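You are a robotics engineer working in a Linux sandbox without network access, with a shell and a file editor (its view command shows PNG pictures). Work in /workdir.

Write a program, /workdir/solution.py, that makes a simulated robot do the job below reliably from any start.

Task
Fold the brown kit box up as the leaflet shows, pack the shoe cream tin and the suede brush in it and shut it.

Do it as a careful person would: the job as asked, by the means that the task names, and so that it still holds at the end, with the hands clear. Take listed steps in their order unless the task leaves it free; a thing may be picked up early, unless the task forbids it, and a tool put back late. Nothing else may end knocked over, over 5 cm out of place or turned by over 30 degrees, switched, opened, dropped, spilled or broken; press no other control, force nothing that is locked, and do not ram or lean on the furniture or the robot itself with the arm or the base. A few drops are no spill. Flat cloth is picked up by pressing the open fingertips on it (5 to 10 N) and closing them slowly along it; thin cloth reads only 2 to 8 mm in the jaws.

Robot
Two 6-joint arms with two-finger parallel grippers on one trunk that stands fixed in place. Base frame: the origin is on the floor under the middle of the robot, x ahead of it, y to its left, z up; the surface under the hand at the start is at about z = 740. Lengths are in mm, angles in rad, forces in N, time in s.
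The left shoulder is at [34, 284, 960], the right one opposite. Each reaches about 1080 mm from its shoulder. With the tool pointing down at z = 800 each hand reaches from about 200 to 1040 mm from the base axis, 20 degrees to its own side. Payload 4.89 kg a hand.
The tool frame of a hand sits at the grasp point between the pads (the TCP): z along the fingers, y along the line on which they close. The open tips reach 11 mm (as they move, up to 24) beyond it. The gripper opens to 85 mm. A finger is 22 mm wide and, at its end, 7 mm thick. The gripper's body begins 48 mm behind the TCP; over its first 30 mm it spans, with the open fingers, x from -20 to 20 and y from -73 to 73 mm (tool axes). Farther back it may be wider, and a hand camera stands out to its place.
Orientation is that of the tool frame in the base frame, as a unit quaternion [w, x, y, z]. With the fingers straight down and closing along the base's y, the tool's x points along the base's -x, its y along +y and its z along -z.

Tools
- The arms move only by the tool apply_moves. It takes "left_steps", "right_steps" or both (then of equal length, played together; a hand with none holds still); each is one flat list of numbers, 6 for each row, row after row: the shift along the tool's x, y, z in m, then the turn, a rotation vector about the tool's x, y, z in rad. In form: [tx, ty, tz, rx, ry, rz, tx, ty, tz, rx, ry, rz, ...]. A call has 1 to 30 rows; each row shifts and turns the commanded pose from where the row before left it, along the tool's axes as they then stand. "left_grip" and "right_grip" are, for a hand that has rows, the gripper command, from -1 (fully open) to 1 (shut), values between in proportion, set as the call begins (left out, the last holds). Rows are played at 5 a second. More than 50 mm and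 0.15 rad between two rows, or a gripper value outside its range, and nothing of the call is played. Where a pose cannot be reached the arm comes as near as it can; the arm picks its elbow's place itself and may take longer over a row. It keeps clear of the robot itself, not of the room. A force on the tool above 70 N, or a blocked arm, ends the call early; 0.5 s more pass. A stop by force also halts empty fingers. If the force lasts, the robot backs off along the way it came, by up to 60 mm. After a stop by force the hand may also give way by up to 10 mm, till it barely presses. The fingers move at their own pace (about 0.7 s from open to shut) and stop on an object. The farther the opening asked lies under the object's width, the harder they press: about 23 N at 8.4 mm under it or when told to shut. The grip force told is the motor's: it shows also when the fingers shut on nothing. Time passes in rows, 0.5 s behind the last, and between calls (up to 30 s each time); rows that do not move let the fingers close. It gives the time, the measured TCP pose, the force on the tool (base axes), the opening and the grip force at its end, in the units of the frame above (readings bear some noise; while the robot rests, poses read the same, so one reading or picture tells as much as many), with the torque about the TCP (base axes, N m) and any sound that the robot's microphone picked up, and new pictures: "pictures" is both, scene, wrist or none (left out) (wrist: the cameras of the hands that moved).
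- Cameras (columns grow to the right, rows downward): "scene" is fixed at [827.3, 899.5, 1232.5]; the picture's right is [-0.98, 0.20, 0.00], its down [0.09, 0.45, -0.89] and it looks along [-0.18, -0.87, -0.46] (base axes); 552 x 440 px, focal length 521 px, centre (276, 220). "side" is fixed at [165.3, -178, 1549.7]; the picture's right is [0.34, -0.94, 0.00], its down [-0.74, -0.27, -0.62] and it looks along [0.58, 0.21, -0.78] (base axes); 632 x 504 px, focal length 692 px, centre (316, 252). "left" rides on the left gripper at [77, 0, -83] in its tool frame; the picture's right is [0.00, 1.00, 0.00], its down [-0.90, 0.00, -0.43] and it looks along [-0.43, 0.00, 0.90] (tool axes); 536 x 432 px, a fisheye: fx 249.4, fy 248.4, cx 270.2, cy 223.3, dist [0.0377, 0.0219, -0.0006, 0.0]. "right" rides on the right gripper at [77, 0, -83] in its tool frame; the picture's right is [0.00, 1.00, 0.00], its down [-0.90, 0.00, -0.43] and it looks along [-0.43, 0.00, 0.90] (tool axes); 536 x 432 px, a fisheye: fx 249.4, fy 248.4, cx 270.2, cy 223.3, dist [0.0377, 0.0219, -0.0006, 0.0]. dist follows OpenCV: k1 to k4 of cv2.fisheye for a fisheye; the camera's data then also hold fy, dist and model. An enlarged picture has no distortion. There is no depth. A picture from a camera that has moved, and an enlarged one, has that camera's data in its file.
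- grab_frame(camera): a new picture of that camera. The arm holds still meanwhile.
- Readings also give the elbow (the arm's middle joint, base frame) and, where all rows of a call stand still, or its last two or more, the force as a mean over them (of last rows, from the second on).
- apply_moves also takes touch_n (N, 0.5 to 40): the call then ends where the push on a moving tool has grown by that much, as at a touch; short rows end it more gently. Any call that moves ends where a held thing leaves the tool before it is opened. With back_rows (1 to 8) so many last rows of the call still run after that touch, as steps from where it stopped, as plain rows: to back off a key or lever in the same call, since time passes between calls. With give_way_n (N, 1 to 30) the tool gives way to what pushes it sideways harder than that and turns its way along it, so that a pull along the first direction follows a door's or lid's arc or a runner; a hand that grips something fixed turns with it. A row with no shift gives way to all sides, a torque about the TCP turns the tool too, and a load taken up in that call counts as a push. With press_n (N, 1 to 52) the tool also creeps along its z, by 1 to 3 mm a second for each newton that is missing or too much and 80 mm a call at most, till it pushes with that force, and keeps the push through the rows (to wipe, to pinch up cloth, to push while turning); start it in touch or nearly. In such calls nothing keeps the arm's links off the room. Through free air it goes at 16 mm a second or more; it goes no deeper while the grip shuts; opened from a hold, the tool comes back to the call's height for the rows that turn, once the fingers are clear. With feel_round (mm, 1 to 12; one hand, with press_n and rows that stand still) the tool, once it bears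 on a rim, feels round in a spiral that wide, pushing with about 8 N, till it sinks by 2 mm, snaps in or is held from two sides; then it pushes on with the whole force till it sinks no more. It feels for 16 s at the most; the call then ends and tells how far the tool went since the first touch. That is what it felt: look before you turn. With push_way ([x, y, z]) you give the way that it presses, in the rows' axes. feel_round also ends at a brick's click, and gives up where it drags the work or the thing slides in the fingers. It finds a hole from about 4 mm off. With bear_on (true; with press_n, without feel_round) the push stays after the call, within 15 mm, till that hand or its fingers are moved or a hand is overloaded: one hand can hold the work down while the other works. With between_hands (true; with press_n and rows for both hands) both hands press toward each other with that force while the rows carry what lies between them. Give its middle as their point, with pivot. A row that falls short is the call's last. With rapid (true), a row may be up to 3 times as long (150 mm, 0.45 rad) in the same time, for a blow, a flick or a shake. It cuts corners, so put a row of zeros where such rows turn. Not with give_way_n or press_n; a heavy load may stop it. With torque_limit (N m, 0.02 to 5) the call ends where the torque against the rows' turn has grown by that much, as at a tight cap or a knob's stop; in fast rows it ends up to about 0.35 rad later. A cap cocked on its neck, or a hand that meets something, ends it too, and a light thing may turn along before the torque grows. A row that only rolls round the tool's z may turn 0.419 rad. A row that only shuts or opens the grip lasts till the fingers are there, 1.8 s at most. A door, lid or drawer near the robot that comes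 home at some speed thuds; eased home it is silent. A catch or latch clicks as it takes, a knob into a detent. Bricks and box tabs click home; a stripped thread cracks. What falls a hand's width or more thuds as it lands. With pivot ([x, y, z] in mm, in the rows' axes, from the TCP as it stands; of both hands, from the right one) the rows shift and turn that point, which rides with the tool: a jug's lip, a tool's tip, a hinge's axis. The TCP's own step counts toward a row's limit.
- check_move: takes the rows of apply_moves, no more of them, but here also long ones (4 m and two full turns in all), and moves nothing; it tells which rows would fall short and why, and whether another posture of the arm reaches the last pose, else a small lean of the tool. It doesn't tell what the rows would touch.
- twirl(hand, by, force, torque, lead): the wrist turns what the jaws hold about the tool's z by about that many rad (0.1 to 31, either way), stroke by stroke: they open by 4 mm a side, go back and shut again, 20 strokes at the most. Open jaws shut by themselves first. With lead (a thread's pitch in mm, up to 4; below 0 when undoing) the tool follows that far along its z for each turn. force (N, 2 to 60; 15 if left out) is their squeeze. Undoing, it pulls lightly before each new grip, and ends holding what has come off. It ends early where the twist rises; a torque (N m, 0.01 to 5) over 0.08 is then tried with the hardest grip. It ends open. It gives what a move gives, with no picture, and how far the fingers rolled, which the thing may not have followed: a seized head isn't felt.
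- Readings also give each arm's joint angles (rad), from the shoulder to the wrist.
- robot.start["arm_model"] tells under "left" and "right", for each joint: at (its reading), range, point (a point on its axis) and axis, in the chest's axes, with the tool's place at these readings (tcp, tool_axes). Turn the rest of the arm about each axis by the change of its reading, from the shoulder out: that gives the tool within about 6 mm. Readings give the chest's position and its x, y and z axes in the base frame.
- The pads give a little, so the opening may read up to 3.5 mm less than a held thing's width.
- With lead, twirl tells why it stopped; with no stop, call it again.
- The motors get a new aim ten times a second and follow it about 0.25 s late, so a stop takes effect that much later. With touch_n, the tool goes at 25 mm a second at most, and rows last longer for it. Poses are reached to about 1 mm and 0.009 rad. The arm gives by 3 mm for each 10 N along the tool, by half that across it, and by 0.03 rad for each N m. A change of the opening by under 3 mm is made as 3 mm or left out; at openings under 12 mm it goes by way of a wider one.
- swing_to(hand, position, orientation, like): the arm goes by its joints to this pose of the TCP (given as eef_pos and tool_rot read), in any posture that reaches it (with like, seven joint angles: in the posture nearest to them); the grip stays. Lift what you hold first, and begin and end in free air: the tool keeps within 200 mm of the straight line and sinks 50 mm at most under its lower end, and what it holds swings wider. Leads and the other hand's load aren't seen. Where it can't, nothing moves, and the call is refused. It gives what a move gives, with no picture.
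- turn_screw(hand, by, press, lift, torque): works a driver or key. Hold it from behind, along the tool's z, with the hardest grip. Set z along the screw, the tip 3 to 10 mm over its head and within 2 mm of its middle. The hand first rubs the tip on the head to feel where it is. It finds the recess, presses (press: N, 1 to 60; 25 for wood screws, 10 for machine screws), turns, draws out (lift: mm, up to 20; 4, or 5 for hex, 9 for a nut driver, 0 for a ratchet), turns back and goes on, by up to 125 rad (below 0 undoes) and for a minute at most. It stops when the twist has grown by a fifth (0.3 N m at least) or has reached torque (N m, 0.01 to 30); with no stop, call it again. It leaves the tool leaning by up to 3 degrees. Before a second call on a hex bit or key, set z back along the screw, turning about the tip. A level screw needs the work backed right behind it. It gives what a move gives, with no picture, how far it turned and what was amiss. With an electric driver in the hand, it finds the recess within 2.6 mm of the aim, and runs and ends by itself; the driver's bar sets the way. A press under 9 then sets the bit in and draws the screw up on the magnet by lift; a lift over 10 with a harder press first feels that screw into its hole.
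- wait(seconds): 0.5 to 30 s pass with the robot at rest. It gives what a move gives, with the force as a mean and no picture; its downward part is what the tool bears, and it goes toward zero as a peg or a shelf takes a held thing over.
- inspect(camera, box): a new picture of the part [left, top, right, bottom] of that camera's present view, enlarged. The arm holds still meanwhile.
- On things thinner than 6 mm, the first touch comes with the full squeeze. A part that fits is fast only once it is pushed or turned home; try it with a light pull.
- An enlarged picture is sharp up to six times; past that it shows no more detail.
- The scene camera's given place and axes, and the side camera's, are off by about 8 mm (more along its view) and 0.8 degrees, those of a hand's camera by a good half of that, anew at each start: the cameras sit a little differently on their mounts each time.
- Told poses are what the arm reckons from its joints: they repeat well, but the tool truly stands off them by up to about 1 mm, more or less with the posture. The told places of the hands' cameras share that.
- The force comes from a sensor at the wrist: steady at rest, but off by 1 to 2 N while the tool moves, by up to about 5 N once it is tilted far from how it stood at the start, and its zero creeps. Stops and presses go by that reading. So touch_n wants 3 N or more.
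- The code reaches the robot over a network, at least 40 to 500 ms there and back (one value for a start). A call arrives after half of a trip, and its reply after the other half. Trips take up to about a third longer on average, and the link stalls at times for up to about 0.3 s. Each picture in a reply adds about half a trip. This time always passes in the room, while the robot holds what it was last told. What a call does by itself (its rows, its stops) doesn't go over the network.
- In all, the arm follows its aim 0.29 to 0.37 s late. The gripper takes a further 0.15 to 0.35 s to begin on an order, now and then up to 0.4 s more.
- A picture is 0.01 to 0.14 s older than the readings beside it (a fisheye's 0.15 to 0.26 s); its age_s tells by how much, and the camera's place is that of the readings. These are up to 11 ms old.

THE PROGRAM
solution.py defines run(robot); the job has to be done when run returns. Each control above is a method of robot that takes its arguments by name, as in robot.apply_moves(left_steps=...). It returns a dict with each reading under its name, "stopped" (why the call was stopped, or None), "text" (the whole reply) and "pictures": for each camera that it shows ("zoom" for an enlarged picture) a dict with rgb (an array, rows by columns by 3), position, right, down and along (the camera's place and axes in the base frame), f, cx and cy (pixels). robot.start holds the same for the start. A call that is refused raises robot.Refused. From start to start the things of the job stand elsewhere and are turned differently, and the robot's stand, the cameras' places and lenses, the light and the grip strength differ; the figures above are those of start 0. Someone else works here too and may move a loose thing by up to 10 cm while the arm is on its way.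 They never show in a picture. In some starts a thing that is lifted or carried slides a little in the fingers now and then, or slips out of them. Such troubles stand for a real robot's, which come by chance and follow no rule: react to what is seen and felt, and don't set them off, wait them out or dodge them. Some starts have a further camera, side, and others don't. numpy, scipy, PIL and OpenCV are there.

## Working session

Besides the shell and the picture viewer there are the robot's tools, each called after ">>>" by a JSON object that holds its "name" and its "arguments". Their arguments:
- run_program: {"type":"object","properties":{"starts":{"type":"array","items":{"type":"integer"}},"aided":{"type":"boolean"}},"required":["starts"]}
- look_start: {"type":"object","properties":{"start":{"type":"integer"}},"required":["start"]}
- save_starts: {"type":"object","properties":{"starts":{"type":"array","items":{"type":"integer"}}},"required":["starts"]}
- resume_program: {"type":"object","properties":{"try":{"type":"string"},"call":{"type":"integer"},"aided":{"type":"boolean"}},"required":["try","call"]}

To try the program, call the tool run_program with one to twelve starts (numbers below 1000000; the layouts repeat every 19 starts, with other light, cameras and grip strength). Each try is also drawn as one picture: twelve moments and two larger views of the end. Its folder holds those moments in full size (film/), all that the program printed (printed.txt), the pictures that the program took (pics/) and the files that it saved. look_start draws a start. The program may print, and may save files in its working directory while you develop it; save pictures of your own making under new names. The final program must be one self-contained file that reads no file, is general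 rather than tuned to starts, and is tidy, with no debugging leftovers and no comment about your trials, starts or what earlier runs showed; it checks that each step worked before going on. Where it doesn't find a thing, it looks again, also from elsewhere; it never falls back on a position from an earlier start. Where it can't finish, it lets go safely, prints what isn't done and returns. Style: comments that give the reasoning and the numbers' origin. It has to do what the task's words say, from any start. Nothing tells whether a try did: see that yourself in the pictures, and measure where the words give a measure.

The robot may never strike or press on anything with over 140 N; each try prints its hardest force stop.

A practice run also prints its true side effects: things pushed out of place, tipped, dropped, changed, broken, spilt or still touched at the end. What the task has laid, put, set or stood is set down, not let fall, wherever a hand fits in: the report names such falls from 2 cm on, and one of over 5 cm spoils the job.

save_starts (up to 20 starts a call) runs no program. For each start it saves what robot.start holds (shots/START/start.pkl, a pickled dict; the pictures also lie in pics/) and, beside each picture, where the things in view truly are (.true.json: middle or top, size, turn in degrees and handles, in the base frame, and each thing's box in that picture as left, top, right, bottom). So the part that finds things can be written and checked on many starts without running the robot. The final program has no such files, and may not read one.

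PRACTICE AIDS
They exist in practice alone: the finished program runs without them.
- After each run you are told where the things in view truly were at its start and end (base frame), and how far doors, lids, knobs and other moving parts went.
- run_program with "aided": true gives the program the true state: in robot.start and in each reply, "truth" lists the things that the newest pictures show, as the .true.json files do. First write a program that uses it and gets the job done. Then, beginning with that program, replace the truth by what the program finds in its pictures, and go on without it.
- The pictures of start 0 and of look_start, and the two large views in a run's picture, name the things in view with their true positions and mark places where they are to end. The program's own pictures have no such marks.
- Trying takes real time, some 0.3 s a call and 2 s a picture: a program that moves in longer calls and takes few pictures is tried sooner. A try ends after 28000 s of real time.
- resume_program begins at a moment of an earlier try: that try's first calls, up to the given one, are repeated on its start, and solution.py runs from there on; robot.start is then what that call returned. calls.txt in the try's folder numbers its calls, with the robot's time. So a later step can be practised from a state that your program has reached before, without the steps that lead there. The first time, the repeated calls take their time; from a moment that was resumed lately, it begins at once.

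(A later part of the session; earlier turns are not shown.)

```bash
cd /workdir; sed -n 440,728p src/p5.py
```

```text
                      for i in np.argsort(-score) if free[i] and room[i] > -10][:2]
        return [T for _, T in sorted(found, key=lambda item: -item[0])]

    def make_room(self, steps, zone):
        """Moves the box if the coming steps have under 10 mm of room, and another place gives them more."""
        now = self.outlook(self.box, steps, zone)
        if now > 10:
            return
        best = now + 4, None
        for box in self.places(zone)[:25]:
            best = best_of([best, (min(self.outlook(box, steps, zone), self.best(self.carry_ways(box))[0]), box)])
            if best[0] > 11:
                break
        if best[1] is not None:
            self.carry(best[1])

    # ------------------------------------------------------------------------------------------------- packing

    def in_tray(self, points, less=0):
        return over_tray(self.box, points, less).all()

    def stowed(self, name):
        """Whether a thing lies in the tray with 8 mm to spare for the wings and the flap."""
        return self.in_tray(thing_rim(name, self.things[name]), 8)

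    def pack_ways(self, name):
        if name not in self.things:  # it has to be found first; till then any place with a grasp of the box will do
            yield from self.carry_ways(self.box)
            return
        width, T = THINGS[name][1], inv(self.box) @ self.things[name]
        clouds = [self.cloud(without=['base'], root='base')]
        # The things lie side by side, each with room for the open jaws.
        packed = [(inv(self.box) @ place)[0, 3] for other, place in self.things.items()
                  if other != name and self.in_tray(place[:3, 3])]
        x = -38 * np.sign(packed[0]) if packed else 45
        turns, yaws = (range(0, 360, 30), (90, 270, 0, 180)) if is_round(name) else ((0, 180), (90, 270))

        def options():
            for hand, turn, yaw in itertools.product(HANDS, turns, yaws):
                grasp = pose(upright(heading(turn)), UP * (tip_length(width) + 4))  # the tips 4 mm over the ground
                put = flat_pose(x, 0, CARD, yaw - turn) @ grasp
                jaws = [(a * HALF_WIDE, b * (width / 2 + 18), 0) for a in (-1, 1) for b in (-1, 1)]
                if self.in_tray(apply(self.things[name] @ grasp, jaws)) or not self.in_tray(self.things[name][:3, 3]):
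                    poses = [T @ grasp, shifted(T @ grasp, UP * 70), put]
                    yield Option(0, hand, poses, width + 22, clouds, (hand, grasp, put), name)

        yield [options()]

    def pick(self, name, hand, grasp):
        """Looks at the thing from close by and takes it. Returns the pose in which it was taken."""
        before, width = self.things[name], THINGS[name][1]
        self.travel({hand: shifted(before @ grasp, UP * 90)}, {hand: 85})
        self.spot(name, [self.grab(hand)])
        change = inv(before) @ self.things[name]
        turn = 0 if is_round(name) else (yaw_of(change) + 90) % 180 - 90
        taken = before @ flat_pose(*change[:2, 3], 0, turn) @ grasp
        if distance(taken, before @ grasp) > 10 or abs(turn) > 12 or distance(self.at(hand), taken) > 125:
            raise Failed(f'the {name} has been moved')
        self.move(hand, shifted(taken, UP * 35), rest=2, opening=width + 22)
        self.lose_sight(name)
        if self.move(hand, taken, mm=5, touch_n=6) and (self.at(hand) - taken)[2, 3] > 6:
            raise Failed(f'a finger came down on the {name}')
        self.grip(hand, 0)
        if not -8 < self.width(hand) - width < 5:  # on its side the brush is 6 mm narrower
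            raise Failed(f'the jaws have missed the {name}')
        # Held far from its middle, a thing would come down on a wall.
        if self.find(name, [self.grab(hand)], taken[:3, 3], 80):
            if np.linalg.norm((self.things.pop(name) - taken)[:2, 3]) > 12:
                raise Failed(f'the jaws have caught the {name} by its end')
        self.load[hand] = name
        return taken

    def lay(self, hand, goal):
        """Lowers the load till it touches, and only then lets it go."""
        name = self.load[hand]
        self.move(hand, shifted(goal, UP * 25), mm=20, rest=2)
        self.settle(hand)
        if not self.move(hand, shifted(goal, -UP * 8), mm=3, touch_n=4):
            raise Failed(f'the {name} met no ground')
        self.load[hand], self.last_seen[name] = None, goal[:3, 3]
        self.grip(hand, THINGS[name][1] + 16)
        self.move(hand, shifted(goal, UP * 150), rest=2)

    def take_off_wall(self, name, hand, start, put):
        """A brush that slips out on its way over the front wall may come to lean on that, and is not recognised so.

        The jaws close just above the wall's top, and stand what they catch in the tray, where it lies down.
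        """
        x = np.interp(-77, (start[1, 3], put[1, 3]), (start[0, 3], put[0, 3]))
        grasp = finger(put[:3, :3], (x, -77, WALL_TOP + 3))
        self.approach({hand: shifted(grasp, UP * 60)}, {hand: 85})
        self.go(hand, grasp, mm=5, touch_n=4)
        self.grip(hand, 0)
        if self.width(hand) > 12:
            self.load[hand], put = name, finger(put[:3, :3], (put[0, 3], 0, WALL_TOP + 3))
            self.go(hand, [shifted(T, UP * 70) for T in (grasp, put)], mm=20)
            self.lay(hand, self.box @ put)

    def pack(self, name):
        if name not in self.things:
            self.spot(name)
        # What has slipped into the tray is taken up once and set down properly, if the jaws can get at it.
        if self.in_tray(thing_rim(name, self.things[name], -6)):
            if name in self.retaken and self.stowed(name) or self.best(self.pack_ways(name))[0] < 0:
                return True
            self.retaken.add(name)
        hand, grasp, put = self.plan(self.pack_ways(name))
        taken = self.pick(name, hand, grasp)
        try:
            self.move(hand, shifted(taken, UP * 70), mm=20)
            self.approach({hand: shifted(put, UP * 70)})
            self.lay(hand, self.box @ put)
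        except Failed:
            if self.load[hand]:
                self.travel({hand: shifted(taken, UP * 70)})
                self.lay(hand, taken)
            elif not is_round(name) and -130 < apply(inv(self.box), self.last_seen[name])[1] < 0:
                self.take_off_wall(name, hand, inv(self.box) @ taken, put)
            raise
        self.spot(name, [self.grab(hand)])
        return self.stowed(name)

    # ----------------------------------------------------------------------------------------------------- lid

    def lid_way(self):
        """Stages (back wall, lid, the finger's distance from the lid's hinge) till the wings have entered.

        The finger ends 55 mm from the hinge, which leaves the other hand room at the flap.
        """
        wall, lid = self.angles.get('back wall', 30), self.angles.get('lid', 0)
        raising = [(angle, lid, 134) for angle in (wall - 8, *np.linspace(wall, 90, 7))]
        return raising + [(90, angle, np.interp(angle, (10, 35, 60), (134, 120, 55)))
                          for angle in np.linspace(min(lid, 55), 60, 10)]

    def shut_ways(self):
        open_box = self.cloud(root='base')

        def workers():
            for hand, camera, lean in itertools.product(HANDS, range(0, 360, 30), (0, 12)):
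                def on_lid(wall, lid, r, R=upright(heading(camera), Y, lean)):
                    """While the lid leans back, the finger's side pushes its far edge; then the tip its face."""
                    frame = panel_frames({'back wall': wall, 'lid': lid})['lid']
                    point = apply(frame, [0, 287, 0]) - UP * 20 if wall + lid < 90 else apply(frame, [0, 132.7 + r, 0])
                    return finger(R, point, (*-np.sign(R[1, :2].round(2)) * (HALF_WIDE, HALF_THICK), TIP))

                poses = [on_lid(*stage) for stage in self.lid_way()[::3] + [(90, 77, 55)]]
                # While the hand waits behind the lid, its knuckles have to be clear of the flap.
                yield Option(lean * 0.6 + 4 * abs(cos(camera)), hand, [shifted(poses[0], Y * 12)] + poses, 0,
                             [open_box] + [None] * len(poses), (hand, on_lid))

        def guides():
            for hand, camera, lean in itertools.product(HANDS, (Y, -Y), (26, 32)):  # leaning out of the lid's way
                def tip(y, z, R=upright(camera, -Y, lean)):
                    return finger(R, (0, y, z), front_edge(R))

                yield Option(lean * 0.3, hand, [tip(-75, 57), tip(-62, 103), tip(-110, 125)], 0, [None],
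                             (hand, tip, lean))

        yield workers(), guides()

    def tuck_flap(self, worker, on_lid, guide, tip):
        """At 68 degrees the flap's edge is just above the front wall. The guide bends it in as the lid comes down."""
        def on_flap(lid, flap, r):
            frame = panel_frames({'back wall': 90, 'lid': lid, 'lid flap': flap})['lid flap']
            return tip(*apply(frame, [0, 285.8 + r, 0])[1:])

        self.go(guide, [tip(-125, 120), on_flap(68, 20, 38)])
        self.go(worker, on_lid(90, 68, 55), mm=3)
        self.go(guide, [on_flap(68, flap, 38 - max(0, flap - 65) / 7) for flap in (40, 60, 75, 90, 100)], mm=5, rest=3)
        lid, deeper = 68, 0
        while lid < 78:
            # The lid alone takes about 5 N here; at 11 the flap's edge stands on the wall.
            if self.force(worker)[2] < 11:
                lid += 2
            elif deeper < 15:
                deeper += 2.5
            else:
                raise Failed('the flap does not go in')
            self.nudge({guide: shifted(on_flap(lid, 100 + (lid - 68) / 3, 33 - (lid - 68)), Y * deeper),
                        worker: on_lid(90, lid, 55)})
        self.go(worker, on_lid(90, 81, 55), mm=2)
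        self.go(guide, [tip(-85, 72), tip(-150, 110)], mm=15)

    def shut(self):
        """The guide holds the front wall down till the wings are in; before that the box would slide away."""
        (worker, on_lid), (guide, tip, lean) = self.plan(self.shut_ways())
        way = [on_lid(*stage) for stage in self.lid_way()]
        self.hold(guide, tip(-75, 53.5 + 8 * np.tan(np.radians(lean))), 25, worker, shifted(way[0], Y * 12))
        self.unsure = 'back wall', 'lid', 'lid flap'
        self.go(worker, way[:11], mm=15, rest=2)
        if self.go(worker, way[11:], mm=8, touch_n=15):
            raise Failed('a wing has caught on a side')
        self.aim[guide] = self.at(guide)
        self.go(guide, [tip(-85, 75), tip(-120, 85)], mm=15, rest=2)
        self.settle(guide)
        self.tuck_flap(worker, on_lid, guide, tip)
        for lid in (84, 87, 90):
            self.go(worker, on_lid(90, lid, 55), mm=2, rest=3)
            if self.force(worker)[2] > 9:
                break
        self.go(worker, shifted(on_lid(90, 75, 55), Y * 10), mm=5)
        self.go(worker, on_lid(90, 0, 90))
        self.angles.update({'back wall': 90, 'lid': 90, 'lid flap': 88})
        self.leave('lid', 'back wall')
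        return self.angles['back wall'] + self.angles['lid'] > 166

    def press_ways(self):
        """The fingertips lie across the lid's front edge and the wall's top, which stops them with the lid flush."""
        options = self.presses([(0, -73)], [None], (0, 15), WALL_TOP)
        yield [[option for option in options if abs(option.poses[0][1, 0]) > 0.9]]

    def press_lid(self):
        hand, stand = self.plan(self.press_ways())
        self.approach({hand: shifted(stand, UP * 60)}, {hand: 0})
        self.unsure = 'lid', 'back wall'
        self.go(hand, shifted(stand, UP * 30), rest=2)
        self.settle(hand)
        self.go(hand, shifted(stand, -UP * 6), mm=3, touch_n=10)
        flush = self.beyond(hand, stand)[2] < 4
        self.go(hand, shifted(stand, UP * 20), mm=5)
        self.leave(*self.unsure)
        return flush and self.angles['back wall'] + self.angles['lid'] > 172

    # ------------------------------------------------------------------------------------------- the whole job

    def stretches(self):
        """The steps in their order, in stretches that are each done with the box at one place."""
        def each(names, label, act, ways, angle=None):
            return [Step(f'{name} {label}', lambda name=name: act(name), lambda name=name: ways(name),
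                         {} if angle is None else {name: angle}) for name in names]

        def side(label):
            return Step(label, lambda: self.crease(self.next_side()), lambda: self.crease_ways(self.next_side()),
                        {'left side': 80, 'right side': 80})

        # The box can be moved only once a side is up to take it by.
        start = [Step('things found', self.survey, None, {}), side('first side up')]
        tray = [side('second side up'), *each(EARS, 'in', self.ear, self.ear_ways, 90),
                Step('front wall up and rolled over', self.front, self.front_ways, {})]
        lid = [Step('back wall up', self.back, self.back_ways, {'back wall': 30}),
               *each(('right lid wing', 'left lid wing'), 'in', self.crease, self.crease_ways, 90),
               *each(('lid flap',), 'in', self.crease, self.crease_ways, 66),
               Step('tray set down', self.set_down, lambda: self.carry_ways(self.box), {}),
               *each(THINGS, 'packed', self.pack, self.pack_ways),
               Step('lid shut', self.shut, self.shut_ways, {}),
               Step('lid pressed home', self.press_lid, self.press_ways, {})]
        return (start, None), (tray, TRAY_ZONE), (lid, LID_ZONE)

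    def let_go(self):
        """Sets down what is carried, opens jaws that hold something, and lifts the hands clear."""
        for hand in HANDS:
            self.aim[hand] = self.at(hand)
            if self.load[hand]:
                self.load[hand] = None
                self.move(hand, shifted(self.aim[hand], UP * (self.table + 15 - self.aim[hand][2, 3])), mm=5, touch_n=4)
            if self.width(hand) > self.opening[hand] + 1.5:
                self.release(hand, min(85, self.width(hand) + 20))
        self.rise_to(170)

    def attempt(self, steps, zone, first):
        """Does the first of these steps. After a failure it looks at the state of things and goes on from there."""
        for again in range(TRIES):
            try:
                if again and self.box is not None:
                    self.let_go()
                    self.look(*self.unsure)
                if zone and (first or again):
                    self.make_room(steps, zone)
                if steps[0].act():
                    return True
                print(f'{steps[0].label}: not yet')
            except (Failed, self.robot.Refused) as why:
                print(f'{steps[0].label}: {why}')
        return False


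def run(robot):
    folder = Folder(robot)
    jobs = [(steps[i:], zone, i == 0) for steps, zone in folder.stretches() for i in range(len(steps))]
    while jobs and folder.attempt(*jobs[0]):
        jobs.pop(0)
    if not jobs:
        print('The box is folded, packed and shut.')
        return
    try:
        folder.let_go()
    except (Failed, robot.Refused) as why:
        print(f'while letting go: {why}')
    print('Not done:', ', '.join(steps[0].label for steps, *_ in jobs))
```

```bash
cd /workdir; cat src/p4.py; cat tmp/drop_stub.py; cat tmp/drops.json
```

```text
# -------------------------------------------------------------------------------------------------------- looking

class Eyes(Hands):
    """Finds the box, the leaflet and the things, and keeps track of them."""

    def __init__(self, robot):
        super().__init__(robot)
        self.cameras = {name: Camera(name) for name in (*HANDS, 'scene')}
        self.locked = ()  # the panels that the tabs hold square

    def grab(self, camera):
        return View(self.cameras[camera], self.call('grab_frame', camera=camera)['pictures'][camera])

    def overhead(self, hand, point, roll, height):
        """A pose with this angle of the last joint, from which the hand's camera looks at the point."""
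        T = pose(upright(X), [*point[:2], self.table + height])
        for _ in range(4):
            T = T @ pose(rot(UP, roll - ARM[hand].solve(T).roll))
            T[:2, 3] = point[:2] + T[:2, 0] * height / 4  # the camera is tilted back toward the fingers
            T = ARM[hand].within_reach(T, 30)
        return T

    def tour(self, point, rolls, height=330):
        """Pictures of a point from above, by each hand in turn. Where a pose has no room, the hand turns less."""
        views, cloud = [], None if self.box is None else self.cloud()
        for hand in HANDS:
            parked = ARM[OTHER[hand]].balls(self.home(OTHER[hand]), 85)
            for roll in rolls:
                for part in (1, 0.7, 0.4):
                    T = self.overhead(hand, point, roll * part, height)
                    balls, margins = self.room(hand, T, 85, cloud)
                    if min(*margins, gap(balls, parked)) > 10:
                        self.travel({hand: T}, {hand: 85})
                        views.append(self.grab(hand))
                        break
            self.travel({hand: self.home(hand)})
        return views

    def find_box(self):
        """Finds the flat blank, and returns the hands' views of it and the scene camera's.

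        Its outline, seen from all round, also tells how each camera sits on its mount.
        """
        views = [self.grab(camera) for camera in self.cameras]
        for elsewhere in ((600, 0), (750, 250), (600, -250), None):
            score, box = find_blank(views, self.table)
            if score > 0.6:
                views = self.tour(apply(box, [0, 40, 0]), (-110, 0, 110)) + [self.grab('scene')]
                found = fit(views, box, {}, calibrate=True)
                if found.agree > 0.85:
                    self.box, self.table = found.box, found.box[2, 3]
                    return views[:-1], views[-1]
                for camera in self.cameras.values():
                    camera.mount = np.zeros(6)
            if elsewhere:
                views = self.tour(np.array(elsewhere), (0,)) + [self.grab('scene')]
        raise Failed('the flat box is not to be seen')

    def survey(self):
        self.rise_to(330)
        self.travel({hand: self.home(hand) for hand in HANDS})
        close, scene = self.find_box()
        views = close + [scene]
        # Later pictures may show little but card, so the colour casts are kept from these.
        for camera in {view.camera for view in views}:
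            camera.grey = np.median([view.grey for view in views if view.camera is camera])
        self.table_edges = find_table_edges(close, self.box)
        score, leaflet = find_leaflet(views, self.box)
        if score < 0.15:
            raise Failed('the leaflet is not to be seen')
        self.leaflet = leaflet
        for name in THINGS:
            if not self.find(name, close, self.box[:3, 3], 550):
                self.spot(name)
        self.feel_table()
        box = flat_pose(*self.box[:2, 3], self.table, yaw_of(self.box))
        self.box = fit(views, box, {}, calibrate=True, reaches=(6, 4, 3)).box
        return True

    def feel_table(self):
        """Pictures tell the table's height to some mm only, and the card's edge is under 3 mm high."""
        hand, stand = self.plan([[self.presses([(0, 0)], [self.cloud()], leans=[0])]])
        self.travel({hand: self.box @ shifted(stand, UP * 18)}, {hand: 0})
        if not self.go(hand, shifted(stand, -UP * 15), mm=2, touch_n=4):
            raise Failed('the table is not where it was seen')
        self.table = self.at(hand)[2, 3] - TIP - CARD
        self.move(hand, shifted(self.at(hand), UP * 100), rest=2)

    def find(self, name, views, centre, half):
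        """Seeks a thing on the table round a point and, once there is a tray, in that; first where it should be."""
        others = {other: T for other, T in self.things.items() if other != name}
        hidden = rims(self.box, self.angles) + [leaflet_rim(self.leaflet)]
        hidden += [thing_rim(other, T, 3) for other, T in others.items()]
        found = [find_on_table(views, name, [*centre[:2], self.table], half, hidden)]
        above = [view for view in views if unit((view.told - self.box)[:3, 3])[2] > cos(30)]  # else walls hide it
        if self.locked and above:
            inside = best_of(find_in_tray(view, name, self.box, others) for view in above)
            found.insert(0 if over_tray(self.box, centre) else 1, inside)
        for score, T in found:
            if score > 0.6:
                self.things[name] = T
                return True
        return False

    def lose_sight(self, name):
        self.last_seen[name] = self.things.pop(name)[:3, 3]

    def spot(self, name, views=()):
        """Finds a thing anew: in these views, else from above its last place, above the tray, and farther round."""
        if name in self.things:
            self.lose_sight(name)
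        centre = self.last_seen.get(name, self.box[:3, 3])
        if views and self.find(name, views, centre, 170):
            return
        for point, height, half in ((centre, 330, 170), (self.box[:3, 3], 200, 170), (centre, 400, 500)):
            if self.find(name, self.tour(point, (-50, 50), height), centre, half):
                return
        raise Failed(f'the {name} is not to be seen')

    def match(self, views, names, root, guess, moved):
        """Fits one idea of the box's state. A fit that leaves its place open by over 1.5 mm scores nothing."""
        angles = {**self.angles, **guess}
        box = search_box(views, self.box, angles, root) if moved else self.box
        free = {name: 15 if name in names else 3 for name in PANELS
                if name in names or angles.get(name, 0) > 0 and name not in self.locked}
        if names:
            box = fit(views, box, angles, root=root, reaches=(16, 10, 6)).box
        for name in names:
            angles[name] = search_angle(views, box, angles, root, name)
        found = fit(views, box, angles, free, root)
        return found.agree * (found.spread < 1.5), found.box, found.angles, root

    def look(self, *names, holding=False):
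        """Fits the box, and the angles of the named panels, to new pictures.

        If these do not tell, free hands look again from elsewhere. Returns whether they have left their places.
        """
        # With its back wall half up, the box may rest on its base or on its lid.
        rocking = 15 < self.angles.get('back wall', 0) < 70 and not holding
        roots = ('base', 'lid') if rocking else (self.root,)
        # The front wall may be rolled over, half rolled or straight.
        guesses = [{'wall top': a, 'inner wall': a} for a in (90, 50, 0)] if 'front wall' in names else [{}]
        for roll in (None,) if holding else (None, -30, 40):
            views = [self.grab(hand) for hand in HANDS] if roll is None else self.tour(self.box[:3, 3], (roll,))
            views.append(self.grab('scene'))
            for moved in (False, True):
                score, *found = best_of(self.match(views, names, root, guess, moved)
                                        for root in roots for guess in guesses)
                if score > 0.6:
                    self.box, self.angles, self.root = found
                    return roll is not None
        raise Failed('the box is not to be seen')


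import sys; sys.path.insert(0,'/workdir/dev')
from dbg2 import *
import json
class T(Folder):
    drops=json.load(open('/workdir/tmp/drops.json'))
    def follow(s,h,path,opening=None):
        if s.load[h] and T.drops.get(s.load[h]):
            y=T.drops[s.load[h]].pop(0); ys=[(inv(s.box)@P)[1,3] for P in path]; k=int(np.argmax(np.array(ys)>y))
            G=shifted(path[k],(path[k-1]-path[k])[:3,3]*(ys[k]-y)/(ys[k]-ys[k-1]))
            super().follow(h,path[:k]+[G]); log('  DROP',s.load[h],fmt((inv(s.box)@G)[:3,3]),round(yaw_of(inv(s.box)@G)))
            s.call('apply_moves',**{h+'_steps':flat_list(still(2)),h+'_grip':-1.})
            s.call('apply_moves',**{h+'_steps':flat_list(still(6)),h+'_grip':1.})
            s.move(h,s.aim[h])
        super().follow(h,path,opening)
    def tr(s,name):
        t=s.truth and s.truth.get(name); return 'true',t and fmt(apply(inv(s.box),t['centre'])),t and (round(t['yaw']-yaw_of(s.box)),t['tilt'])
    def look(s,*a,**k):
        r=super().look(*a,**k); log('   brush',*s.tr('suede brush')); return r
    def find(s,name,*a):
        r=super().find(name,*a)
        log('  find',name,r,fmt((inv(s.box)@s.things[name])[:3,3]) if r else '',*s.tr(name)); return r
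def run(robot): drive(robot,T,most=3,until=T.drops.get('until',13))
{"suede brush":[-90],"until":14}
```

```bash
cd /workdir; sed -n 1,440p src/p5.py
```

```text
# -------------------------------------------------------------------------------------------------------- folding

# For each kind of panel: its reach from the hinge, the angle to bend it to, how far behind the hinge the holder
# presses (so that both hands have room), and the places along the hinge at which to work, the best first.
# A side rests at about 80 from 150; any farther and its ears would be bent back on the flat walls. A wing has to
# rest at 90 to pass inside the side. The flap rests at about 66, so that it rubs on the front wall and holds the lid.
Crease = namedtuple('Crease', 'reach angle behind spots')
CREASES = {'side': Crease(51.2, 150, 148, (0, 35, -35)),
           'wing': Crease(43, 166, 112, (0, 30)),
           'flap': Crease(43.2, 125, 96, (0, 35, -35))}

# What a stretch of steps asks of the box's place (box frame): the points where fingers come down beside the card,
# those that the table has to bear, and a point that both arms have to reach, with its greatest distance from them.
Zone = namedtuple('Zone', 'beside borne middle reach')
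TRAY_ZONE = Zone([(sx * x, y, 0) for sx in (-1, 1) for x, y in ((167, 0), (140, 110), (140, -110))] + [(0, -205, 0)],
                 [(-96, 30, 0), (96, 30, 0), (-50, -80, 0), (50, -80, 0)], (0, 0, 0), 860)
LID_ZONE = Zone([(-154, 215, 0), (154, 215, 0), (0, 348, 0), (0, -105, 0)],
                [(x, y, 0) for x in (-50, 50) for y in (-80, 82, 215)], (0, 215, 0), 935)

# "act" does the step and tells whether it worked, "ways" gives its options, "result" the angles that it leaves.
Step = namedtuple('Step', 'label act ways result')
TRIES = 5


class Folder(Eyes):
    """The steps of the job. Each has a method that lists the hands' options and one that carries out the best."""

    def __init__(self, robot):
        super().__init__(robot)
        self.unsure = ()  # the panels whose angles have to be seen anew if the step breaks off
        self.retaken = set()  # the things that have been taken up from the tray's floor

    # ------------------------------------------------------------------------------------ what the steps share

    def approach(self, goals, openings=()):
        """Brings hands to poses in the box's frame, and makes sure that the box is still there."""
        before, root = self.box, self.root
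        self.travel({hand: before @ T for hand, T in goals.items()}, openings)
        away = self.look(holding=any(self.load.values()))
        if self.root != root or max(distance(self.box @ T, before @ T) for T in goals.values()) > 10:
            raise Failed('the box has been moved')
        if away:
            self.travel({hand: self.box @ T for hand, T in goals.items()}, openings)

    def bear(self, hand, newtons):
        """Keeps pressing down. The arm gives outward as it does, which a push of 0.22 inward makes up for."""
        T = self.aim[hand]
        way = unit(0.22 * unit((ARM[hand].shoulder - T[:3, 3]) * [1, 1, 0]) - UP)
        self.move(hand, T, rest=4, press_n=newtons, bear_on=True, push_way=flat_list([T[:3, :3].T @ way]))

    def hold(self, holder, stand, newtons, worker, ready):
        self.approach({holder: shifted(stand, UP * 25), worker: ready}, {holder: 0, worker: 0})
        self.go(holder, shifted(stand, UP * 1.5))
        self.bear(holder, newtons)

    def hold_lid(self, holder, stand, newtons, worker, ready):
        """Like hold; a lid that stands up is first pressed down along its arc, which rocks the tray up."""
        if self.root == 'lid':
            self.hold(holder, stand, newtons, worker, ready)
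            return
        point = apply(stand, lowest(stand[:3, :3]))
        arc = [shifted(stand, apply(panel_frames({'back wall': angle})['lid'], point) - point + UP * 1.5)
               for angle in np.linspace(self.angles['back wall'], 0, 6)]
        self.approach({holder: shifted(arc[0], UP * 25), worker: shifted(ready, UP * 110)}, {holder: 0, worker: 0})
        self.go(holder, arc, mm=10)
        self.bear(holder, newtons)
        self.root = 'lid'
        self.look(holding=True)
        self.go(worker, ready)

    def leave(self, *names):
        """Lifts the hands clear and sees where the named panels have come to rest."""
        self.rise(120)
        self.look(*names)
        self.unsure = ()

    def feel_beside(self, hand, tip, reach):
        """The height at which the fingertip meets the table beside an edge; under the card where that overhangs."""
        for r in (reach + 8, reach + 3):
            self.go(hand, tip(r, 6), rest=2)
            self.settle(hand)
            if self.go(hand, tip(r, -8), mm=2, touch_n=4):
                z = self.beyond(hand, tip(r, 0))[2]
                if z > 3.5:
                    raise Failed('something lies beside the edge')
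                return z
        return -5

    def pry(self, hand, tip, out, reach, passes):
        """Lifts a flat panel by friction: the fingers' narrow side pushes on its edge and rises along its arc.

        tip(r, z) is the pose with that side r out from the hinge and z high. Each pass gives the push, the angles
        of the arc, and the mm by which the finger follows inward as the card gives. Returns the table's height.
        """
        z, r = self.feel_beside(hand, tip, reach), reach + 1

        def on_arc(angle, more):
            inward = reach * (1 - cos(angle)) - CARD / 2 * sin(angle) + more
            return tip(r - inward, z + reach * sin(angle))

        for newtons, arc, follow in passes:
            self.go(hand, [tip(r + 4, z), tip(r, z)], mm=3, rest=2)
            for _ in range(8):
                missing = newtons - self.force(hand) @ out
                if missing < 1.5:
                    break
                r -= np.clip(missing / 3.5, 0.7, 3)  # arm and card together give by 1 mm for 3.5 N
                self.go(hand, tip(r, z), rest=2)
            self.go(hand, [on_arc(a, follow * min(1, a / 20)) for a in arc], mm=6, rest=2)
            rest = arc[-1] * 0.3
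            back = [on_arc(a, follow * min(1, a / 20) - 2) for a in np.linspace(arc[-1], rest, 5)]
            self.go(hand, back + [tip(r + 10, reach * sin(rest))], mm=10)
            r += 2
        return z

    # ----------------------------------------------------------------------------- sides, lid wings and tuck flap

    def crease_ways(self, name):
        panel, crease = PANELS[name], CREASES[name.split()[-1]]
        along = np.cross(UP, panel.out)
        touched = [name, panel.parent] + [ear for ear in EARS if PANELS[ear].parent == name]
        clouds = [self.cloud(without=touched, root=panel.parent)]

        def workers(origin):
            for hand, side, lean in itertools.product(HANDS, (1, -1), (0, 12, -12, 25, -25)):
                def tip(r, z, R=upright(side * panel.out, along, lean)):
                    corner = -HALF_WIDE * np.sign(R[:, 0] @ panel.out), lowest(R)[1], TIP
                    return finger(R, origin + panel.out * r + UP * z, corner)

                poses = [tip(crease.reach + 8, 0), tip(crease.reach, 70), tip(*swung(crease.reach - 13, crease.angle))]
                yield Option(abs(lean) * 0.3, hand, poses, 0, clouds, (hand, tip))

        for spot in crease.spots:
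            origin = np.array([*panel.hinge, 0.]) + along * spot
            yield workers(origin), self.presses([(origin - panel.out * crease.behind)[:2]], clouds)

    def crease(self, name):
        """Pries a panel up, bends it far over and lets it spring back. The holder's 35 N outweigh a push of 14."""
        (worker, tip), (holder, stand) = self.plan(self.crease_ways(name))
        panel, (reach, top, *_) = PANELS[name], CREASES[name.split()[-1]]
        on_lid, radius = panel.parent == 'lid', reach - 13
        (self.hold_lid if on_lid else self.hold)(holder, stand, 35, worker, tip(reach + 8, 55))
        self.unsure = (name,)
        if self.angles.get(name, 0) < 6:
            table = max(-2, self.pry(worker, tip, panel.out, reach, [(14, (2, 10, 18, 25, 30), 2)]))
        else:
            table = 0.5
            self.go(worker, tip(reach + 8, table), mm=15)
        # The edge now rests some mm high. The finger takes it again with its tip well below it, so that it cannot
        # slip off, and past the upright goes on with its tip on the outer face, 13 mm from the edge.
        lift = [tip(reach * cos(a) - inward, reach * sin(a) - below)
                for a, inward, below in ((20, 4, 8), (30, 4, 9), (40, 3, 12))]
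        self.go(worker, [tip(reach + 6, table + 0.3), tip(reach - 3, table + 0.3)] + lift, mm=4)
        over = [tip(*swung(radius, a)) for a in np.linspace(90, top, 7)]
        self.go(worker, [tip(reach * cos(55), reach * sin(55) - 15), tip(reach * cos(70), radius - 6)] + over,
                mm=6, rest=2)
        # On a wing each mm of height is 2 degrees, so what the arm has given is made up for.
        short = np.clip(self.beyond(worker, over[-1])[2] - table, 0, 4) if on_lid else 0
        self.go(worker, shifted(over[-1], -UP * short), rest=3)
        back = [tip(*swung(radius, a)) for a in np.linspace(top, 60, 6)]
        self.go(worker, back + [tip(reach * cos(55) + 4, z) for z in (swung(radius, 60)[1], 70)], mm=14)
        self.angles[name] = expected = 0.6 * (top - 14)
        self.leave(name, *['back wall'] * on_lid)
        return self.angles[name] > expected - 13

    def next_side(self):
        """Of the sides that are not up, the one with more room."""
        flat = [name for name in ('left side', 'right side') if self.angles.get(name, 0) < 65]
        return max(flat or ['right side'], key=lambda name: min(self.best(self.crease_ways(name))[0], 10))

    # ---------------------------------------------------------------------------------------------------- ears

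    def ear_ways(self, name):
        sx, sy = np.sign(PANELS[name].hinge)
        clouds = [self.cloud({name: 90})]

        def workers():
            for hand, camera in itertools.product(HANDS, (X, -X)):
                def beside_ear(angle, z=10, R=upright(camera, sx * X, 10)):
                    """On the ear's outer face, 38 mm from its hinge, leaning by 10 degrees as the side does."""
                    normal = np.array([sx * cos(angle), sy * sin(angle), 0])
                    point = np.array([sx * (98 + z * sin(10) - 38 * sin(angle)), sy * (78.2 + 38 * cos(angle)), z])
                    return finger(R, point + normal * (CARD / 2 + abs(normal) @ [HALF_WIDE, HALF_THICK, 0]))

                def beside_side(x, z, R=upright(camera)):
                    return finger(R, (sx * x, sy * 50, z))

                poses = [beside_ear(angle) for angle in (-32, 0, 90, 160)] + [beside_side(130, 35)]
                yield Option(0, hand, poses, 0, [None], (hand, beside_ear, beside_side))

        for point in ((-sx * 30, -sy * 20), (-sx * 55, -sy * 45), (sx * 20, -sy * 55)):
            yield workers(), self.presses([point], clouds)

    def ear(self, name):
        """Sweeps an ear in to 160 degrees, from where it springs back to about 90."""
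        (worker, beside_ear, beside_side), (holder, stand) = self.plan(self.ear_ways(name))

        def sweep(first, last, count):
            # The ear's tip is highest where it stands square to the leaning side.
            return [beside_ear(angle, np.interp(angle, (0, 95, 120, 160), (7, 22, 22, 14)))
                    for angle in np.linspace(first, last, count)]

        self.hold(holder, stand, 35, worker, beside_ear(-32, 75))
        self.unsure = name, PANELS[name].parent
        self.go(worker, beside_ear(-32, 7))
        self.go(worker, sweep(-10, 160, 14), mm=14, rest=3)
        self.go(worker, sweep(160, 65, 6) + [beside_ear(65, 75)], mm=20)
        if 'back' in name:
            # The side's hinge sticks within some degrees: pushed upright last, it rests at the upper end of these.
            self.go(worker, [beside_side(130, 75), beside_side(130, 35)])
            self.go(worker, beside_side(106.5, 35), mm=6, rest=3)
            self.go(worker, beside_side(125, 35))
        self.angles[name] = 89
        self.leave(*self.unsure)
        return self.angles[name] > 70

    # ---------------------------------------------------------------------------------------------- front wall

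    def pinches(self, sx, places):
        """Poses in which the jaws hold a side just past the upright, with their tips 4 mm over the table."""
        for hand, y, camera, lean in itertools.product(HANDS, places, (Y, -Y), (0, 14, 26)):
            R = rot(Y, -1.5 * sx) @ upright(camera, Y * np.sign(y), lean)
            point = (sx * 96.5, y - np.sign(y) * lean * 0.3, 4)
            yield lean * 0.2, hand, finger(R, point, (lowest(R)[0] if lean else 0, 0, TIP))

    def front_ways(self):
        """The holder pinches one side upright, whose edge then stops the front wall at 90 degrees."""
        clouds = [self.cloud(without=('base', 'left side', 'right side', 'left back ear', 'right back ear'))]

        def workers(sx):
            for hand, camera, turn in itertools.product(HANDS, (90, -90), (90, -90)):
                def tip(r, z, x=-sx * 10, opening=0, R=upright(heading(camera))):
                    """The fingers' narrow side r out from the front hinge; the jaws close along the wall."""
                    return finger(R, (x, -81.7 - r, z), front_edge(R, opening))

                def astride(y, z, opening=50, part=1, camera=camera, turn=turn):
                    """The inner pad at y, after the hand has swivelled round it to close across the wall."""
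                    inner = np.sign(upright(heading(camera + turn))[1, 1])
                    x = inner * upright(heading(camera))[0, 1] * 25 - sx * 10
                    return finger(upright(heading(camera + turn * part)), (x, y, z),
                                  (0, inner * opening / 2, tip_length(opening)))

                poses = [tip(113, 0, sx * 16), tip(-45, 55, opening=50),
                         astride(-43, 55, part=0.5), astride(-40, 55), astride(-50, 17)]
                yield Option(0, hand, poses, 50, [None], (hand, tip, astride, sx))

        for sx in (-1, 1):
            yield workers(sx), (Option(cost, hand, [stand], 45, clouds, (hand, stand))
                                for cost, hand, stand in self.pinches(sx, [30]))

    def roll_wall(self, hand, tip):
        """Pushes the raised front wall upright, then bends the inner wall level.

        The finger works only 22 mm from the top crease. From farther out the second crease would yield first.
        """
        self.go(hand, tip(FRONT_REACH + 8, 8))
        arc = [tip(FRONT_REACH * cos(a) + CARD / 2, FRONT_REACH * sin(a) - 14) for a in (12, 25, 40, 55, 70)]
        self.go(hand, arc + [tip(15, 75)], mm=10)
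        back = 0
        for angle in (0, 15, 30, 45, 60, 75, 90, 90):
            r, z = CARD / 2 * cos(angle) - 22 * sin(angle), 53 + 22 * cos(angle) + CARD / 2 * sin(angle) - angle / 60
            self.go(hand, tip(r + back, z), mm=4, rest=2)
            # A wall that is dragged inward levers the ears in under the inner wall, so the finger eases back.
            if angle >= 60:
                back += np.clip(-0.5 * self.force(hand)[1], 0, 2.5)
        if self.force(hand)[2] < 3:
            raise Failed('the front wall has not come up')

    def close_wall(self, hand, astride, stations):
        """Goes down astride the wall while the jaws close, which swings the inner wall down. Returns the wall's y.

        A station is the inner pad's y, the tips' height and the opening.
        """
        for y, z, opening in (*stations, (-56, 10, 28)):
            for _ in range(3):  # the call ends early where the card springs away from a pad
                if not self.go(hand, astride(y, z, opening), mm=5, rest=3, opening=opening):
                    break
        # The shut jaws draw the tabs forward to their slots; the two walls then measure under 12 mm.
        z = 10
        for y in np.arange(-78.4, -92, -2.5):
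            self.go(hand, astride(y, z, 0), mm=3, rest=4, opening=0)
            z += np.clip(self.force(hand)[2] / 4, -1, 2)
            if self.width(hand) < 12:
                return min(y + self.beyond(hand, astride(y, z, 0))[1], -74)
            if 'click' in self.heard or self.force(hand)[1] > 15:
                break
        return -77

    def seat_tabs(self, hand, astride, y):
        """Presses on the wall's top. The tabs click in at about 6 N, and 22 N flatten the top."""
        self.go(hand, astride(y + 12, 14, 24), rest=3, opening=24)
        self.go(hand, astride(y + 12, 70, 24), mm=20)
        self.go(hand, astride(y + 2, 64, 0), rest=4, opening=0)
        self.settle(hand)
        for z in (54, 49, 44, 41, 38):
            self.go(hand, astride(y + 2, z, 0), mm=3, rest=2)
            if self.force(hand)[2] > 22:
                break
        self.go(hand, astride(y + 2, 75, 0), mm=10)

    def front(self):
        """Raises the front wall and rolls the inner wall over the ears, going on from the state that they are in."""
        (worker, tip, astride, sx), (holder, stand) = self.plan(self.front_ways())
        wall, bent = self.angles.get('front wall', 0), self.angles.get('inner wall', 0) > 30
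        stands, outside = wall > 80, FRONT_REACH + 8
        self.approach({holder: shifted(stand, UP * 70), worker: tip(outside, 55, sx * 16)}, {holder: 45, worker: 0})
        self.go(holder, stand)
        self.grip(holder, 0)
        self.bear(holder, 35)
        self.angles['left side' if sx < 0 else 'right side'] = 91
        self.look(holding=True)
        self.unsure, self.heard = ('front wall', 'left side', 'right side'), ''
        if stands:
            self.go(worker, [tip(outside, 80), tip(-45, 80)])
        elif bent:  # the finger pushes the wall upright by its face and rides over the top
            self.go(worker, [tip(outside, 12), tip(55, 12)])
            self.go(worker, [tip(35, 24), tip(15, 40), tip(CARD / 2, 46), tip(-2, 54), tip(-22, 53)], mm=4, rest=2)
        else:
            if wall < 15:  # three panels in a row buckle and slip at 25 degrees, so a first pass only loosens them
                passes = (12, (2, 10, 16, 21), 3), (9, (2, 10, 20, 30, 40, 50, 55), 3)
                self.pry(worker, lambda r, z: tip(r, z, sx * 16), -Y, FRONT_REACH, passes)
            self.roll_wall(worker, tip)
        # One finger keeps the inner wall down while the hand opens and swivels round it.
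        z = 80 if stands else WALL_TOP
        self.go(worker, tip(-45, z), mm=8)
        self.go(worker, tip(-45, z, opening=50), rest=3, opening=50)
        self.go(worker, [astride(-48 + 8 * part, z, part=part) for part in np.linspace(0, 1, 7)])
        stations = [(-53, 70, 31)] if stands else [(-40, 42, 50), (-41, 36, 44), (-46, 28, 38)]
        self.seat_tabs(worker, astride, self.close_wall(worker, astride, stations + [(-53, 20, 31)]))
        self.release(holder, 30)
        self.angles.update(dict.fromkeys(TRAY, 90))
        self.leave('front wall')
        # A wall that stood by itself before this press may have clicked in then.
        if self.angles['front wall'] > 80 and ('click' in self.heard or stands):
            self.angles.update(dict.fromkeys(TRAY, 90))
            self.locked = TRAY
        return bool(self.locked)

    # ----------------------------------------------------------------------------------------------- back wall

    def back_ways(self):
        clouds = [self.cloud({'back wall': angle}, root='lid') for angle in (0, 45, 70, 88)]

        def workers():
            for hand, camera in itertools.product(HANDS, (Y, -Y)):
                def tip(angle, press, R=upright(camera)):
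                    """20 mm up the front wall, which is 164.75 mm from the back hinge, less the press."""
                    r = 164.75 - press
                    y, z = 81.7 - r * cos(angle) + 20 * sin(angle), CARD / 2 + r * sin(angle) + 20 * cos(angle)
                    return finger(R, (0, y, z), front_edge(R))

                yield Option(0, hand, [tip(angle, -8) for angle in (0, 45, 70, 88)], 0, clouds, (hand, tip))

        yield workers(), self.presses([(0, 120)], clouds)

    def back(self):
        """Creases the back wall by holding it down and rocking the tray up to it; that leaves the lid flat."""
        (worker, tip), (holder, stand) = self.plan(self.back_ways())
        self.hold(holder, stand, 30, worker, shifted(tip(0, -10), UP * 45))
        self.unsure = ('back wall',)
        self.go(worker, tip(0, -10))
        self.go(worker, tip(0, 3), mm=4, rest=2)
        for first, last in ((0, 30), (30, 50), (50, 70), (70, 88)):
            self.go(worker, [tip(angle, 3) for angle in np.linspace(first, last, 5)[1:]], mm=15, rest=2)
        self.go(worker, [tip(angle, 3) for angle in np.linspace(88, 42, 8)], mm=15, rest=2)
        self.go(worker, [tip(42, -10), tip(42, -60)], mm=8)
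        self.angles['back wall'] = 30  # under the tray's weight
        self.leave('back wall')
        return self.angles['back wall'] > 15

    # ------------------------------------------------------------------------------------------ moving the box

    def rocked(self, part=1):
        """The base's pose while the box rests on its lid, or that far on the way there."""
        return panel_frames({'back wall': self.angles.get('back wall', 0) * part}, self.root)['base']

    def carry_ways(self, goal):
        def options(side, sx):
            cloud = self.cloud(without=['base'] + [name for name in TRAY if side in name])
            for cost, hand, grasp in self.pinches(sx, (20, -20)):
                poses = [self.rocked() @ shifted(grasp, UP * 72), self.rocked() @ grasp, inv(self.box) @ goal @ grasp]
                yield Option(cost, hand, poses, 45, [None, cloud, None], (hand, shifted(grasp, UP * 12)))

        yield [[option for side, sx in SIDES.items() if self.angles.get(side + ' side', 0) > 60
                for option in options(side, sx)]]

    def carry(self, goal):
        """Slides the box over the table by one side, and leaves it on its base."""
        hand, grasp = self.plan(self.carry_ways(goal))
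        self.approach({hand: self.rocked() @ shifted(grasp, UP * 60)}, {hand: 45})
        self.go(hand, self.rocked() @ grasp)
        self.grip(hand, 0)
        turn, shift = yaw_of(inv(self.box) @ goal), (goal - self.box)[:3, 3]
        self.move(hand, [shifted(self.box @ pose(rot(UP, turn * part)), shift * part) @ self.rocked(1 - part) @ grasp
                         for part in np.linspace(0, 1, 9)], mm=15, rest=2)
        self.grip(hand, 30)
        self.box = goal
        self.move(hand, shifted(self.aim[hand], UP * 150), rest=2)
        self.look()

    def set_down(self):
        if self.root == 'lid':
            self.carry(self.box)
        return self.root == 'base'

    def outlook(self, box, steps, zone):
        """The least room that these steps would have, were the box to lie there."""
        kept = self.box, self.angles
        self.box, self.angles = box, dict(self.angles)
        least = self.on_table(apply(box, zone.borne)).min()
        for step in steps:
            if least > -20:
                least = min(least, self.best(step.ways())[0])
                self.angles.update(step.result)
        self.box, self.angles = kept
        return least

    def places(self, zone):
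        """Places to which the box can slide without touching anything; the roomy and near ones first."""
        card = np.concatenate(rims(np.eye(4), self.angles), 1)[0, ::2]
        card = card[card[:, 2] < 25]  # what is higher passes over the things
        shifts = np.array([(x, y, 0) for x, y in itertools.product(np.arange(-240, 241, 20.), repeat=2)])

        def moved(points, turn, part=1):
            return apply(self.box @ pose(rot(UP, turn * part)), np.reshape(points, (-1, 3))) + part * shifts[:, None]

        def clear(points):
            return np.minimum(self.off_leaflet(points), self.off_things(points)).min(-1)

        least, found = min(clear(apply(self.box, card)) - 1, 10), []
        for turn in range(-120, 121, 10):
            far = np.max([np.linalg.norm(moved(zone.middle, turn)[:, 0, :2] - arm.shoulder[:2], axis=1)
                          for arm in ARM.values()], 0)
            room = np.min([clear(moved(zone.beside, turn)) - 25, self.on_table(moved(zone.borne, turn)).min(1) - 10,
                           zone.reach - far, clear(moved(card, turn)) - 5], 0).clip(max=30)
            on_the_way = np.linspace(0, 1, 5 + abs(turn) // 12)[1:]
            free = np.min([clear(moved(card, turn, part)) for part in on_the_way], 0) > least
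            score = room - 0.04 * np.linalg.norm(shifts, axis=1) - 0.15 * abs(turn) + 0.02 * (zone.reach - far)
            found += [(score[i], shifted(self.box @ pose(rot(UP, turn)), shifts[i]))
                      for i in np.argsort(-score) if free[i] and room[i] > -10][:2]
```

```bash
cd /workdir; sed -n 215,324p src/p2.py; ls runs | tail -30
```

```text
def card_edges(view, outlines, reach):
    """Where the card ends in the picture, within so many pixels along the normals of the model's silhouette.

    Gives the rim points that found an edge (face and index), their normals, the edges' places along these, and
    for each rim point in sight whether its edge lies within 2 pixels.
    """
    uv = [view.pixels(outline) for outline in outlines]
    mask = silhouette(uv, view.bright.shape).astype(np.float32)
    ahead = np.vstack([np.roll(high, -1, 0) - high for _, high in uv])
    behind = np.vstack([high - np.roll(high, 1, 0) for _, high in uv])
    length = np.linalg.norm(ahead, axis=1) + 1e-6
    straight = ((ahead * behind).sum(1) > 0.95 * length * np.linalg.norm(behind, axis=1)) & (length > 1)

    # Either side of a rim may be the outer one, and either face of the card may reach farther there.
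    normal = ahead[:, ::-1] * [1, -1] / length[:, None]
    index, normal = np.tile(np.arange(len(normal)), 2), np.vstack([normal, -normal])
    uv = np.concatenate(uv, 1)
    face = (((uv[1] - uv[0])[index] * normal).sum(1) > 0).astype(int)
    point = uv[face, index]

    def across(image, steps):
        return sample(image, point[:, None] + normal[:, None] * np.array(steps)[:, None])

    outer = np.tile(straight, 2) & (across(mask, (2.5, 4.5, 7)).max(1) < 0.1) & (across(mask, (-2, -4)).min(1) > 0.9)
    face, index, normal, point = face[outer], index[outer], normal[outer], point[outer]

    # An edge has card 3 pixels inside it and neither card nor a black gripper 3 pixels outside. It lies where
    # warm drops fastest; of two such drops the nearer is preferred.
    steps = np.arange(-reach - 4, reach + 4.1, 0.5)
    brown, warm, bright = (across(image, steps) for image in (view.brown, view.warm, view.bright))
    ends = (brown[:, :-12] > BROWN + 0.04) & (brown[:, 12:] < BROWN - 0.04)
    ends &= bright[:, 12:] > 0.3 * bright[:, :-12] + 10
    drop, middle = np.maximum(warm[:, 5:-7] - warm[:, 7:-5], 0) * ends, steps[6:-6]
    peak = np.argmax(drop * (1 - 0.5 * abs(middle) / (reach + 1)), 1)
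    weight = drop ** 2 * (abs(middle - middle[peak, None]) < 2)
    found = weight.sum(1) > 0
    offset = (weight * middle).sum(1) / np.maximum(weight.sum(1), 1e-9)
    in_sight = bright[:, abs(steps) < 5].min(1) > 45
    return Edges(face[found], index[found], normal[found], ((point * normal).sum(1) + offset)[found],
                 (found & (abs(offset) < 2))[in_sight])


Fit = namedtuple('Fit', 'box angles agree spread')


def fit(views, box, angles, free=(), root='base', calibrate=False, reaches=(16, 12, 8, 5, 4, 3)):
    """Moves the model till its silhouette lies on the card's edges: robust least squares, with a shrinking reach.

    "free" gives the panels whose angles may change, each with its doubt. To calibrate, the table's height and the
    cameras' mounts change too. The result tells the share of the silhouette that agrees, and the place's spread.
    """
    free = dict(free)
    cameras = list(dict.fromkeys(view.camera for view in views)) if calibrate else []
    start = np.concatenate([[*box[:3, 3], yaw_of(box)], [angles.get(name, 0) for name in free],
                            *[camera.mount for camera in cameras]])
    doubt = np.concatenate([[30, 30, 3 if calibrate else 1e-3, 10], list(free.values()),
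                            *[camera.doubt for camera in cameras]])

    def take(values):
        for camera, mount in zip(cameras, values[4 + len(free):].reshape(-1, 6)):
            camera.mount = mount
        return flat_pose(*values[:4]), {**angles, **dict(zip(free, values[4:]))}

    def misses(values):
        points = np.concatenate(rims(*take(values), root), 1)
        return np.concatenate([(view.pixels(points[e.face, e.index]) * e.normal).sum(1) - e.place
                               for view, e in zip(views, edges)])

    values = start.copy()
    for reach in reaches:
        outlines = rims(*take(values), root)
        edges = [card_edges(view, outlines, reach) for view in views]
        miss, change = misses(values), np.zeros(len(values))
        slope = np.column_stack([misses(values + 0.05 * axis) - miss for axis in np.eye(len(values))]) / 0.05
        for _ in range(6):
            weight = 0.3 / (1 + ((miss + slope @ change) / (reach / 4)) ** 2)
            normal = slope.T @ (slope * weight[:, None]) + np.diag(doubt ** -2.)
            change = -np.linalg.solve(normal, slope.T @ (weight * miss) + (values - start) / doubt ** 2)
        values = values + change
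    agree = np.concatenate([e.agree for e in edges])
    return Fit(*take(values), agree.mean() if len(agree) else 0, np.sqrt(np.diag(np.linalg.inv(normal))[:2].max()))


def search_box(views, box, angles, root):
    """The coarse place of a box that has been moved, by up to 140 mm and 60 degrees."""
    frames = panel_frames(angles, root)
    points = np.vstack([apply(frames[name], FACE[name]) for name in PANELS])[::11]
    shifts = np.array([(x, y, 0) for x, y in itertools.product(np.arange(-140, 141, 10.), repeat=2)])
    votes, found = [view.card_votes() for view in views], []
    for turn in range(-60, 61, 5):
        T = box @ pose(rot(UP, turn))
        moved = apply(T, points) + shifts[:, None]
        score = sum(sample(vote, view.pixels(moved)).mean(1) for view, vote in zip(views, votes))
        found.append((score.max(), shifted(T, shifts[score.argmax()])))
    return best_of(found)[1]


def search_angle(views, box, angles, root, name):
    """The coarse angle of one panel. Where the pictures do not tell, it stays near the expected one."""
    votes = [view.card_votes() for view in views]

    def score(angle):
        outlines = rims(box, {**angles, name: angle}, root)
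        overlap = sum((view.covered(outlines) * vote).sum() for view, vote in zip(views, votes))
        return overlap - 3 * abs(angle - angles.get(name, 0))

    return max(range(0, 121, 4), key=score)


051_start37
052_start27
053_start25
054_start15
055_start24
056_start38
056_start39
056_start41
056_start50
056_start52
056_start56
057_start41
058_start41
059_start41
060_start100
060_start101
060_start102
060_start103
060_start104
060_start105
060_start106
060_start107
060_start108
060_start109
060_start110
060_start111
061_start105
062_start102
062_start108
063_start41
```

```bash
cd /workdir; grep -n "THINGS" src/p1.py src/p2.py src/p3.py | head; grep -n -B6 -A4 "^THINGS" src/p1.py; sed -n 1,40p src/p1.py
```

```text
src/p1.py:111:THINGS = {'suede brush': (85, 30, 24), 'shoe cream tin': (54, 54, 21)}  # length, width, height
src/p1.py:194:    return THINGS[name][0] == THINGS[name][1]
src/p1.py:199:    length, width, height = THINGS[name]
src/p2.py:167:    length, width, _ = THINGS[name]
src/p2.py:184:        plan = Plan(centre, table + THINGS[name][2] - 1, half, pitch)
src/p2.py:200:    plan = Plan(box[:3, 3], floor + THINGS[name][2] - 1, 130, 1)
src/p3.py:151:                length, width, height = THINGS[name]
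src/p3.py:169:            length, width, _ = THINGS[self.load[hand]]
105-# Sizes are measured on the flat blank; they are the same wherever it lies.
106-
107-CARD = 2.7          # thickness; the hinges run at half of it
108-WALL_TOP = 53.7     # height of the folded front wall and of the shut lid
109-FRONT_REACH = 105.8  # from the base's front hinge to the free edge of the flat inner wall
110-SIDES = {'left': -1, 'right': 1}
111:THINGS = {'suede brush': (85, 30, 24), 'shoe cream tin': (54, 54, 21)}  # length, width, height
112-
113-Panel = namedtuple('Panel', 'parent hinge out outline')  # "out" points from the hinge to the free edge
114-
115-
"""Folds the brown kit box as its leaflet shows, packs the suede brush and the shoe cream tin, and shuts it.

The leaflet's order is: sides up, the four ears in, front wall up, inner wall rolled over till its tabs click, back
wall up, lid wings and tuck flap in, lid shut. At each crease one hand (the holder) keeps the card on the table while
the other (the worker) bends it with its shut fingers. Each step is planned for the place where the box is seen to
lie, is checked by pictures, force or sound, and is done again if it has not worked.

The methods rest on these measured properties of the card:
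- A crease is a spring up to about 16 degrees (0.26 N m) and yields beyond. Let go, it keeps about 0.6 of its largest
  angle less 14 degrees, so a panel has to be bent well past the place where it is to stay.
- Friction is about 0.5 between finger and card, and about 0.4 between card and table.

Lengths are in mm, angles in degrees and forces in N. A pose is a 4 x 4 matrix. The box's frame has its origin on the
table under the middle of the base, -y toward the front wall and +y toward the lid.
"""
import itertools
from collections import namedtuple

import cv2
import numpy as np
from scipy.ndimage import map_coordinates
from scipy.spatial import cKDTree
from scipy.spatial.transform import Rotation

X, Y, UP = np.eye(3)
HANDS = ('left', 'right')
OTHER = {'left': 'right', 'right': 'left'}


class Failed(Exception):
    """A step cannot go on as it was planned."""


# ---------------------------------------------------------------------------------------------------------- poses

def sin(angle):
    return np.sin(np.radians(angle))


def cos(angle):
```

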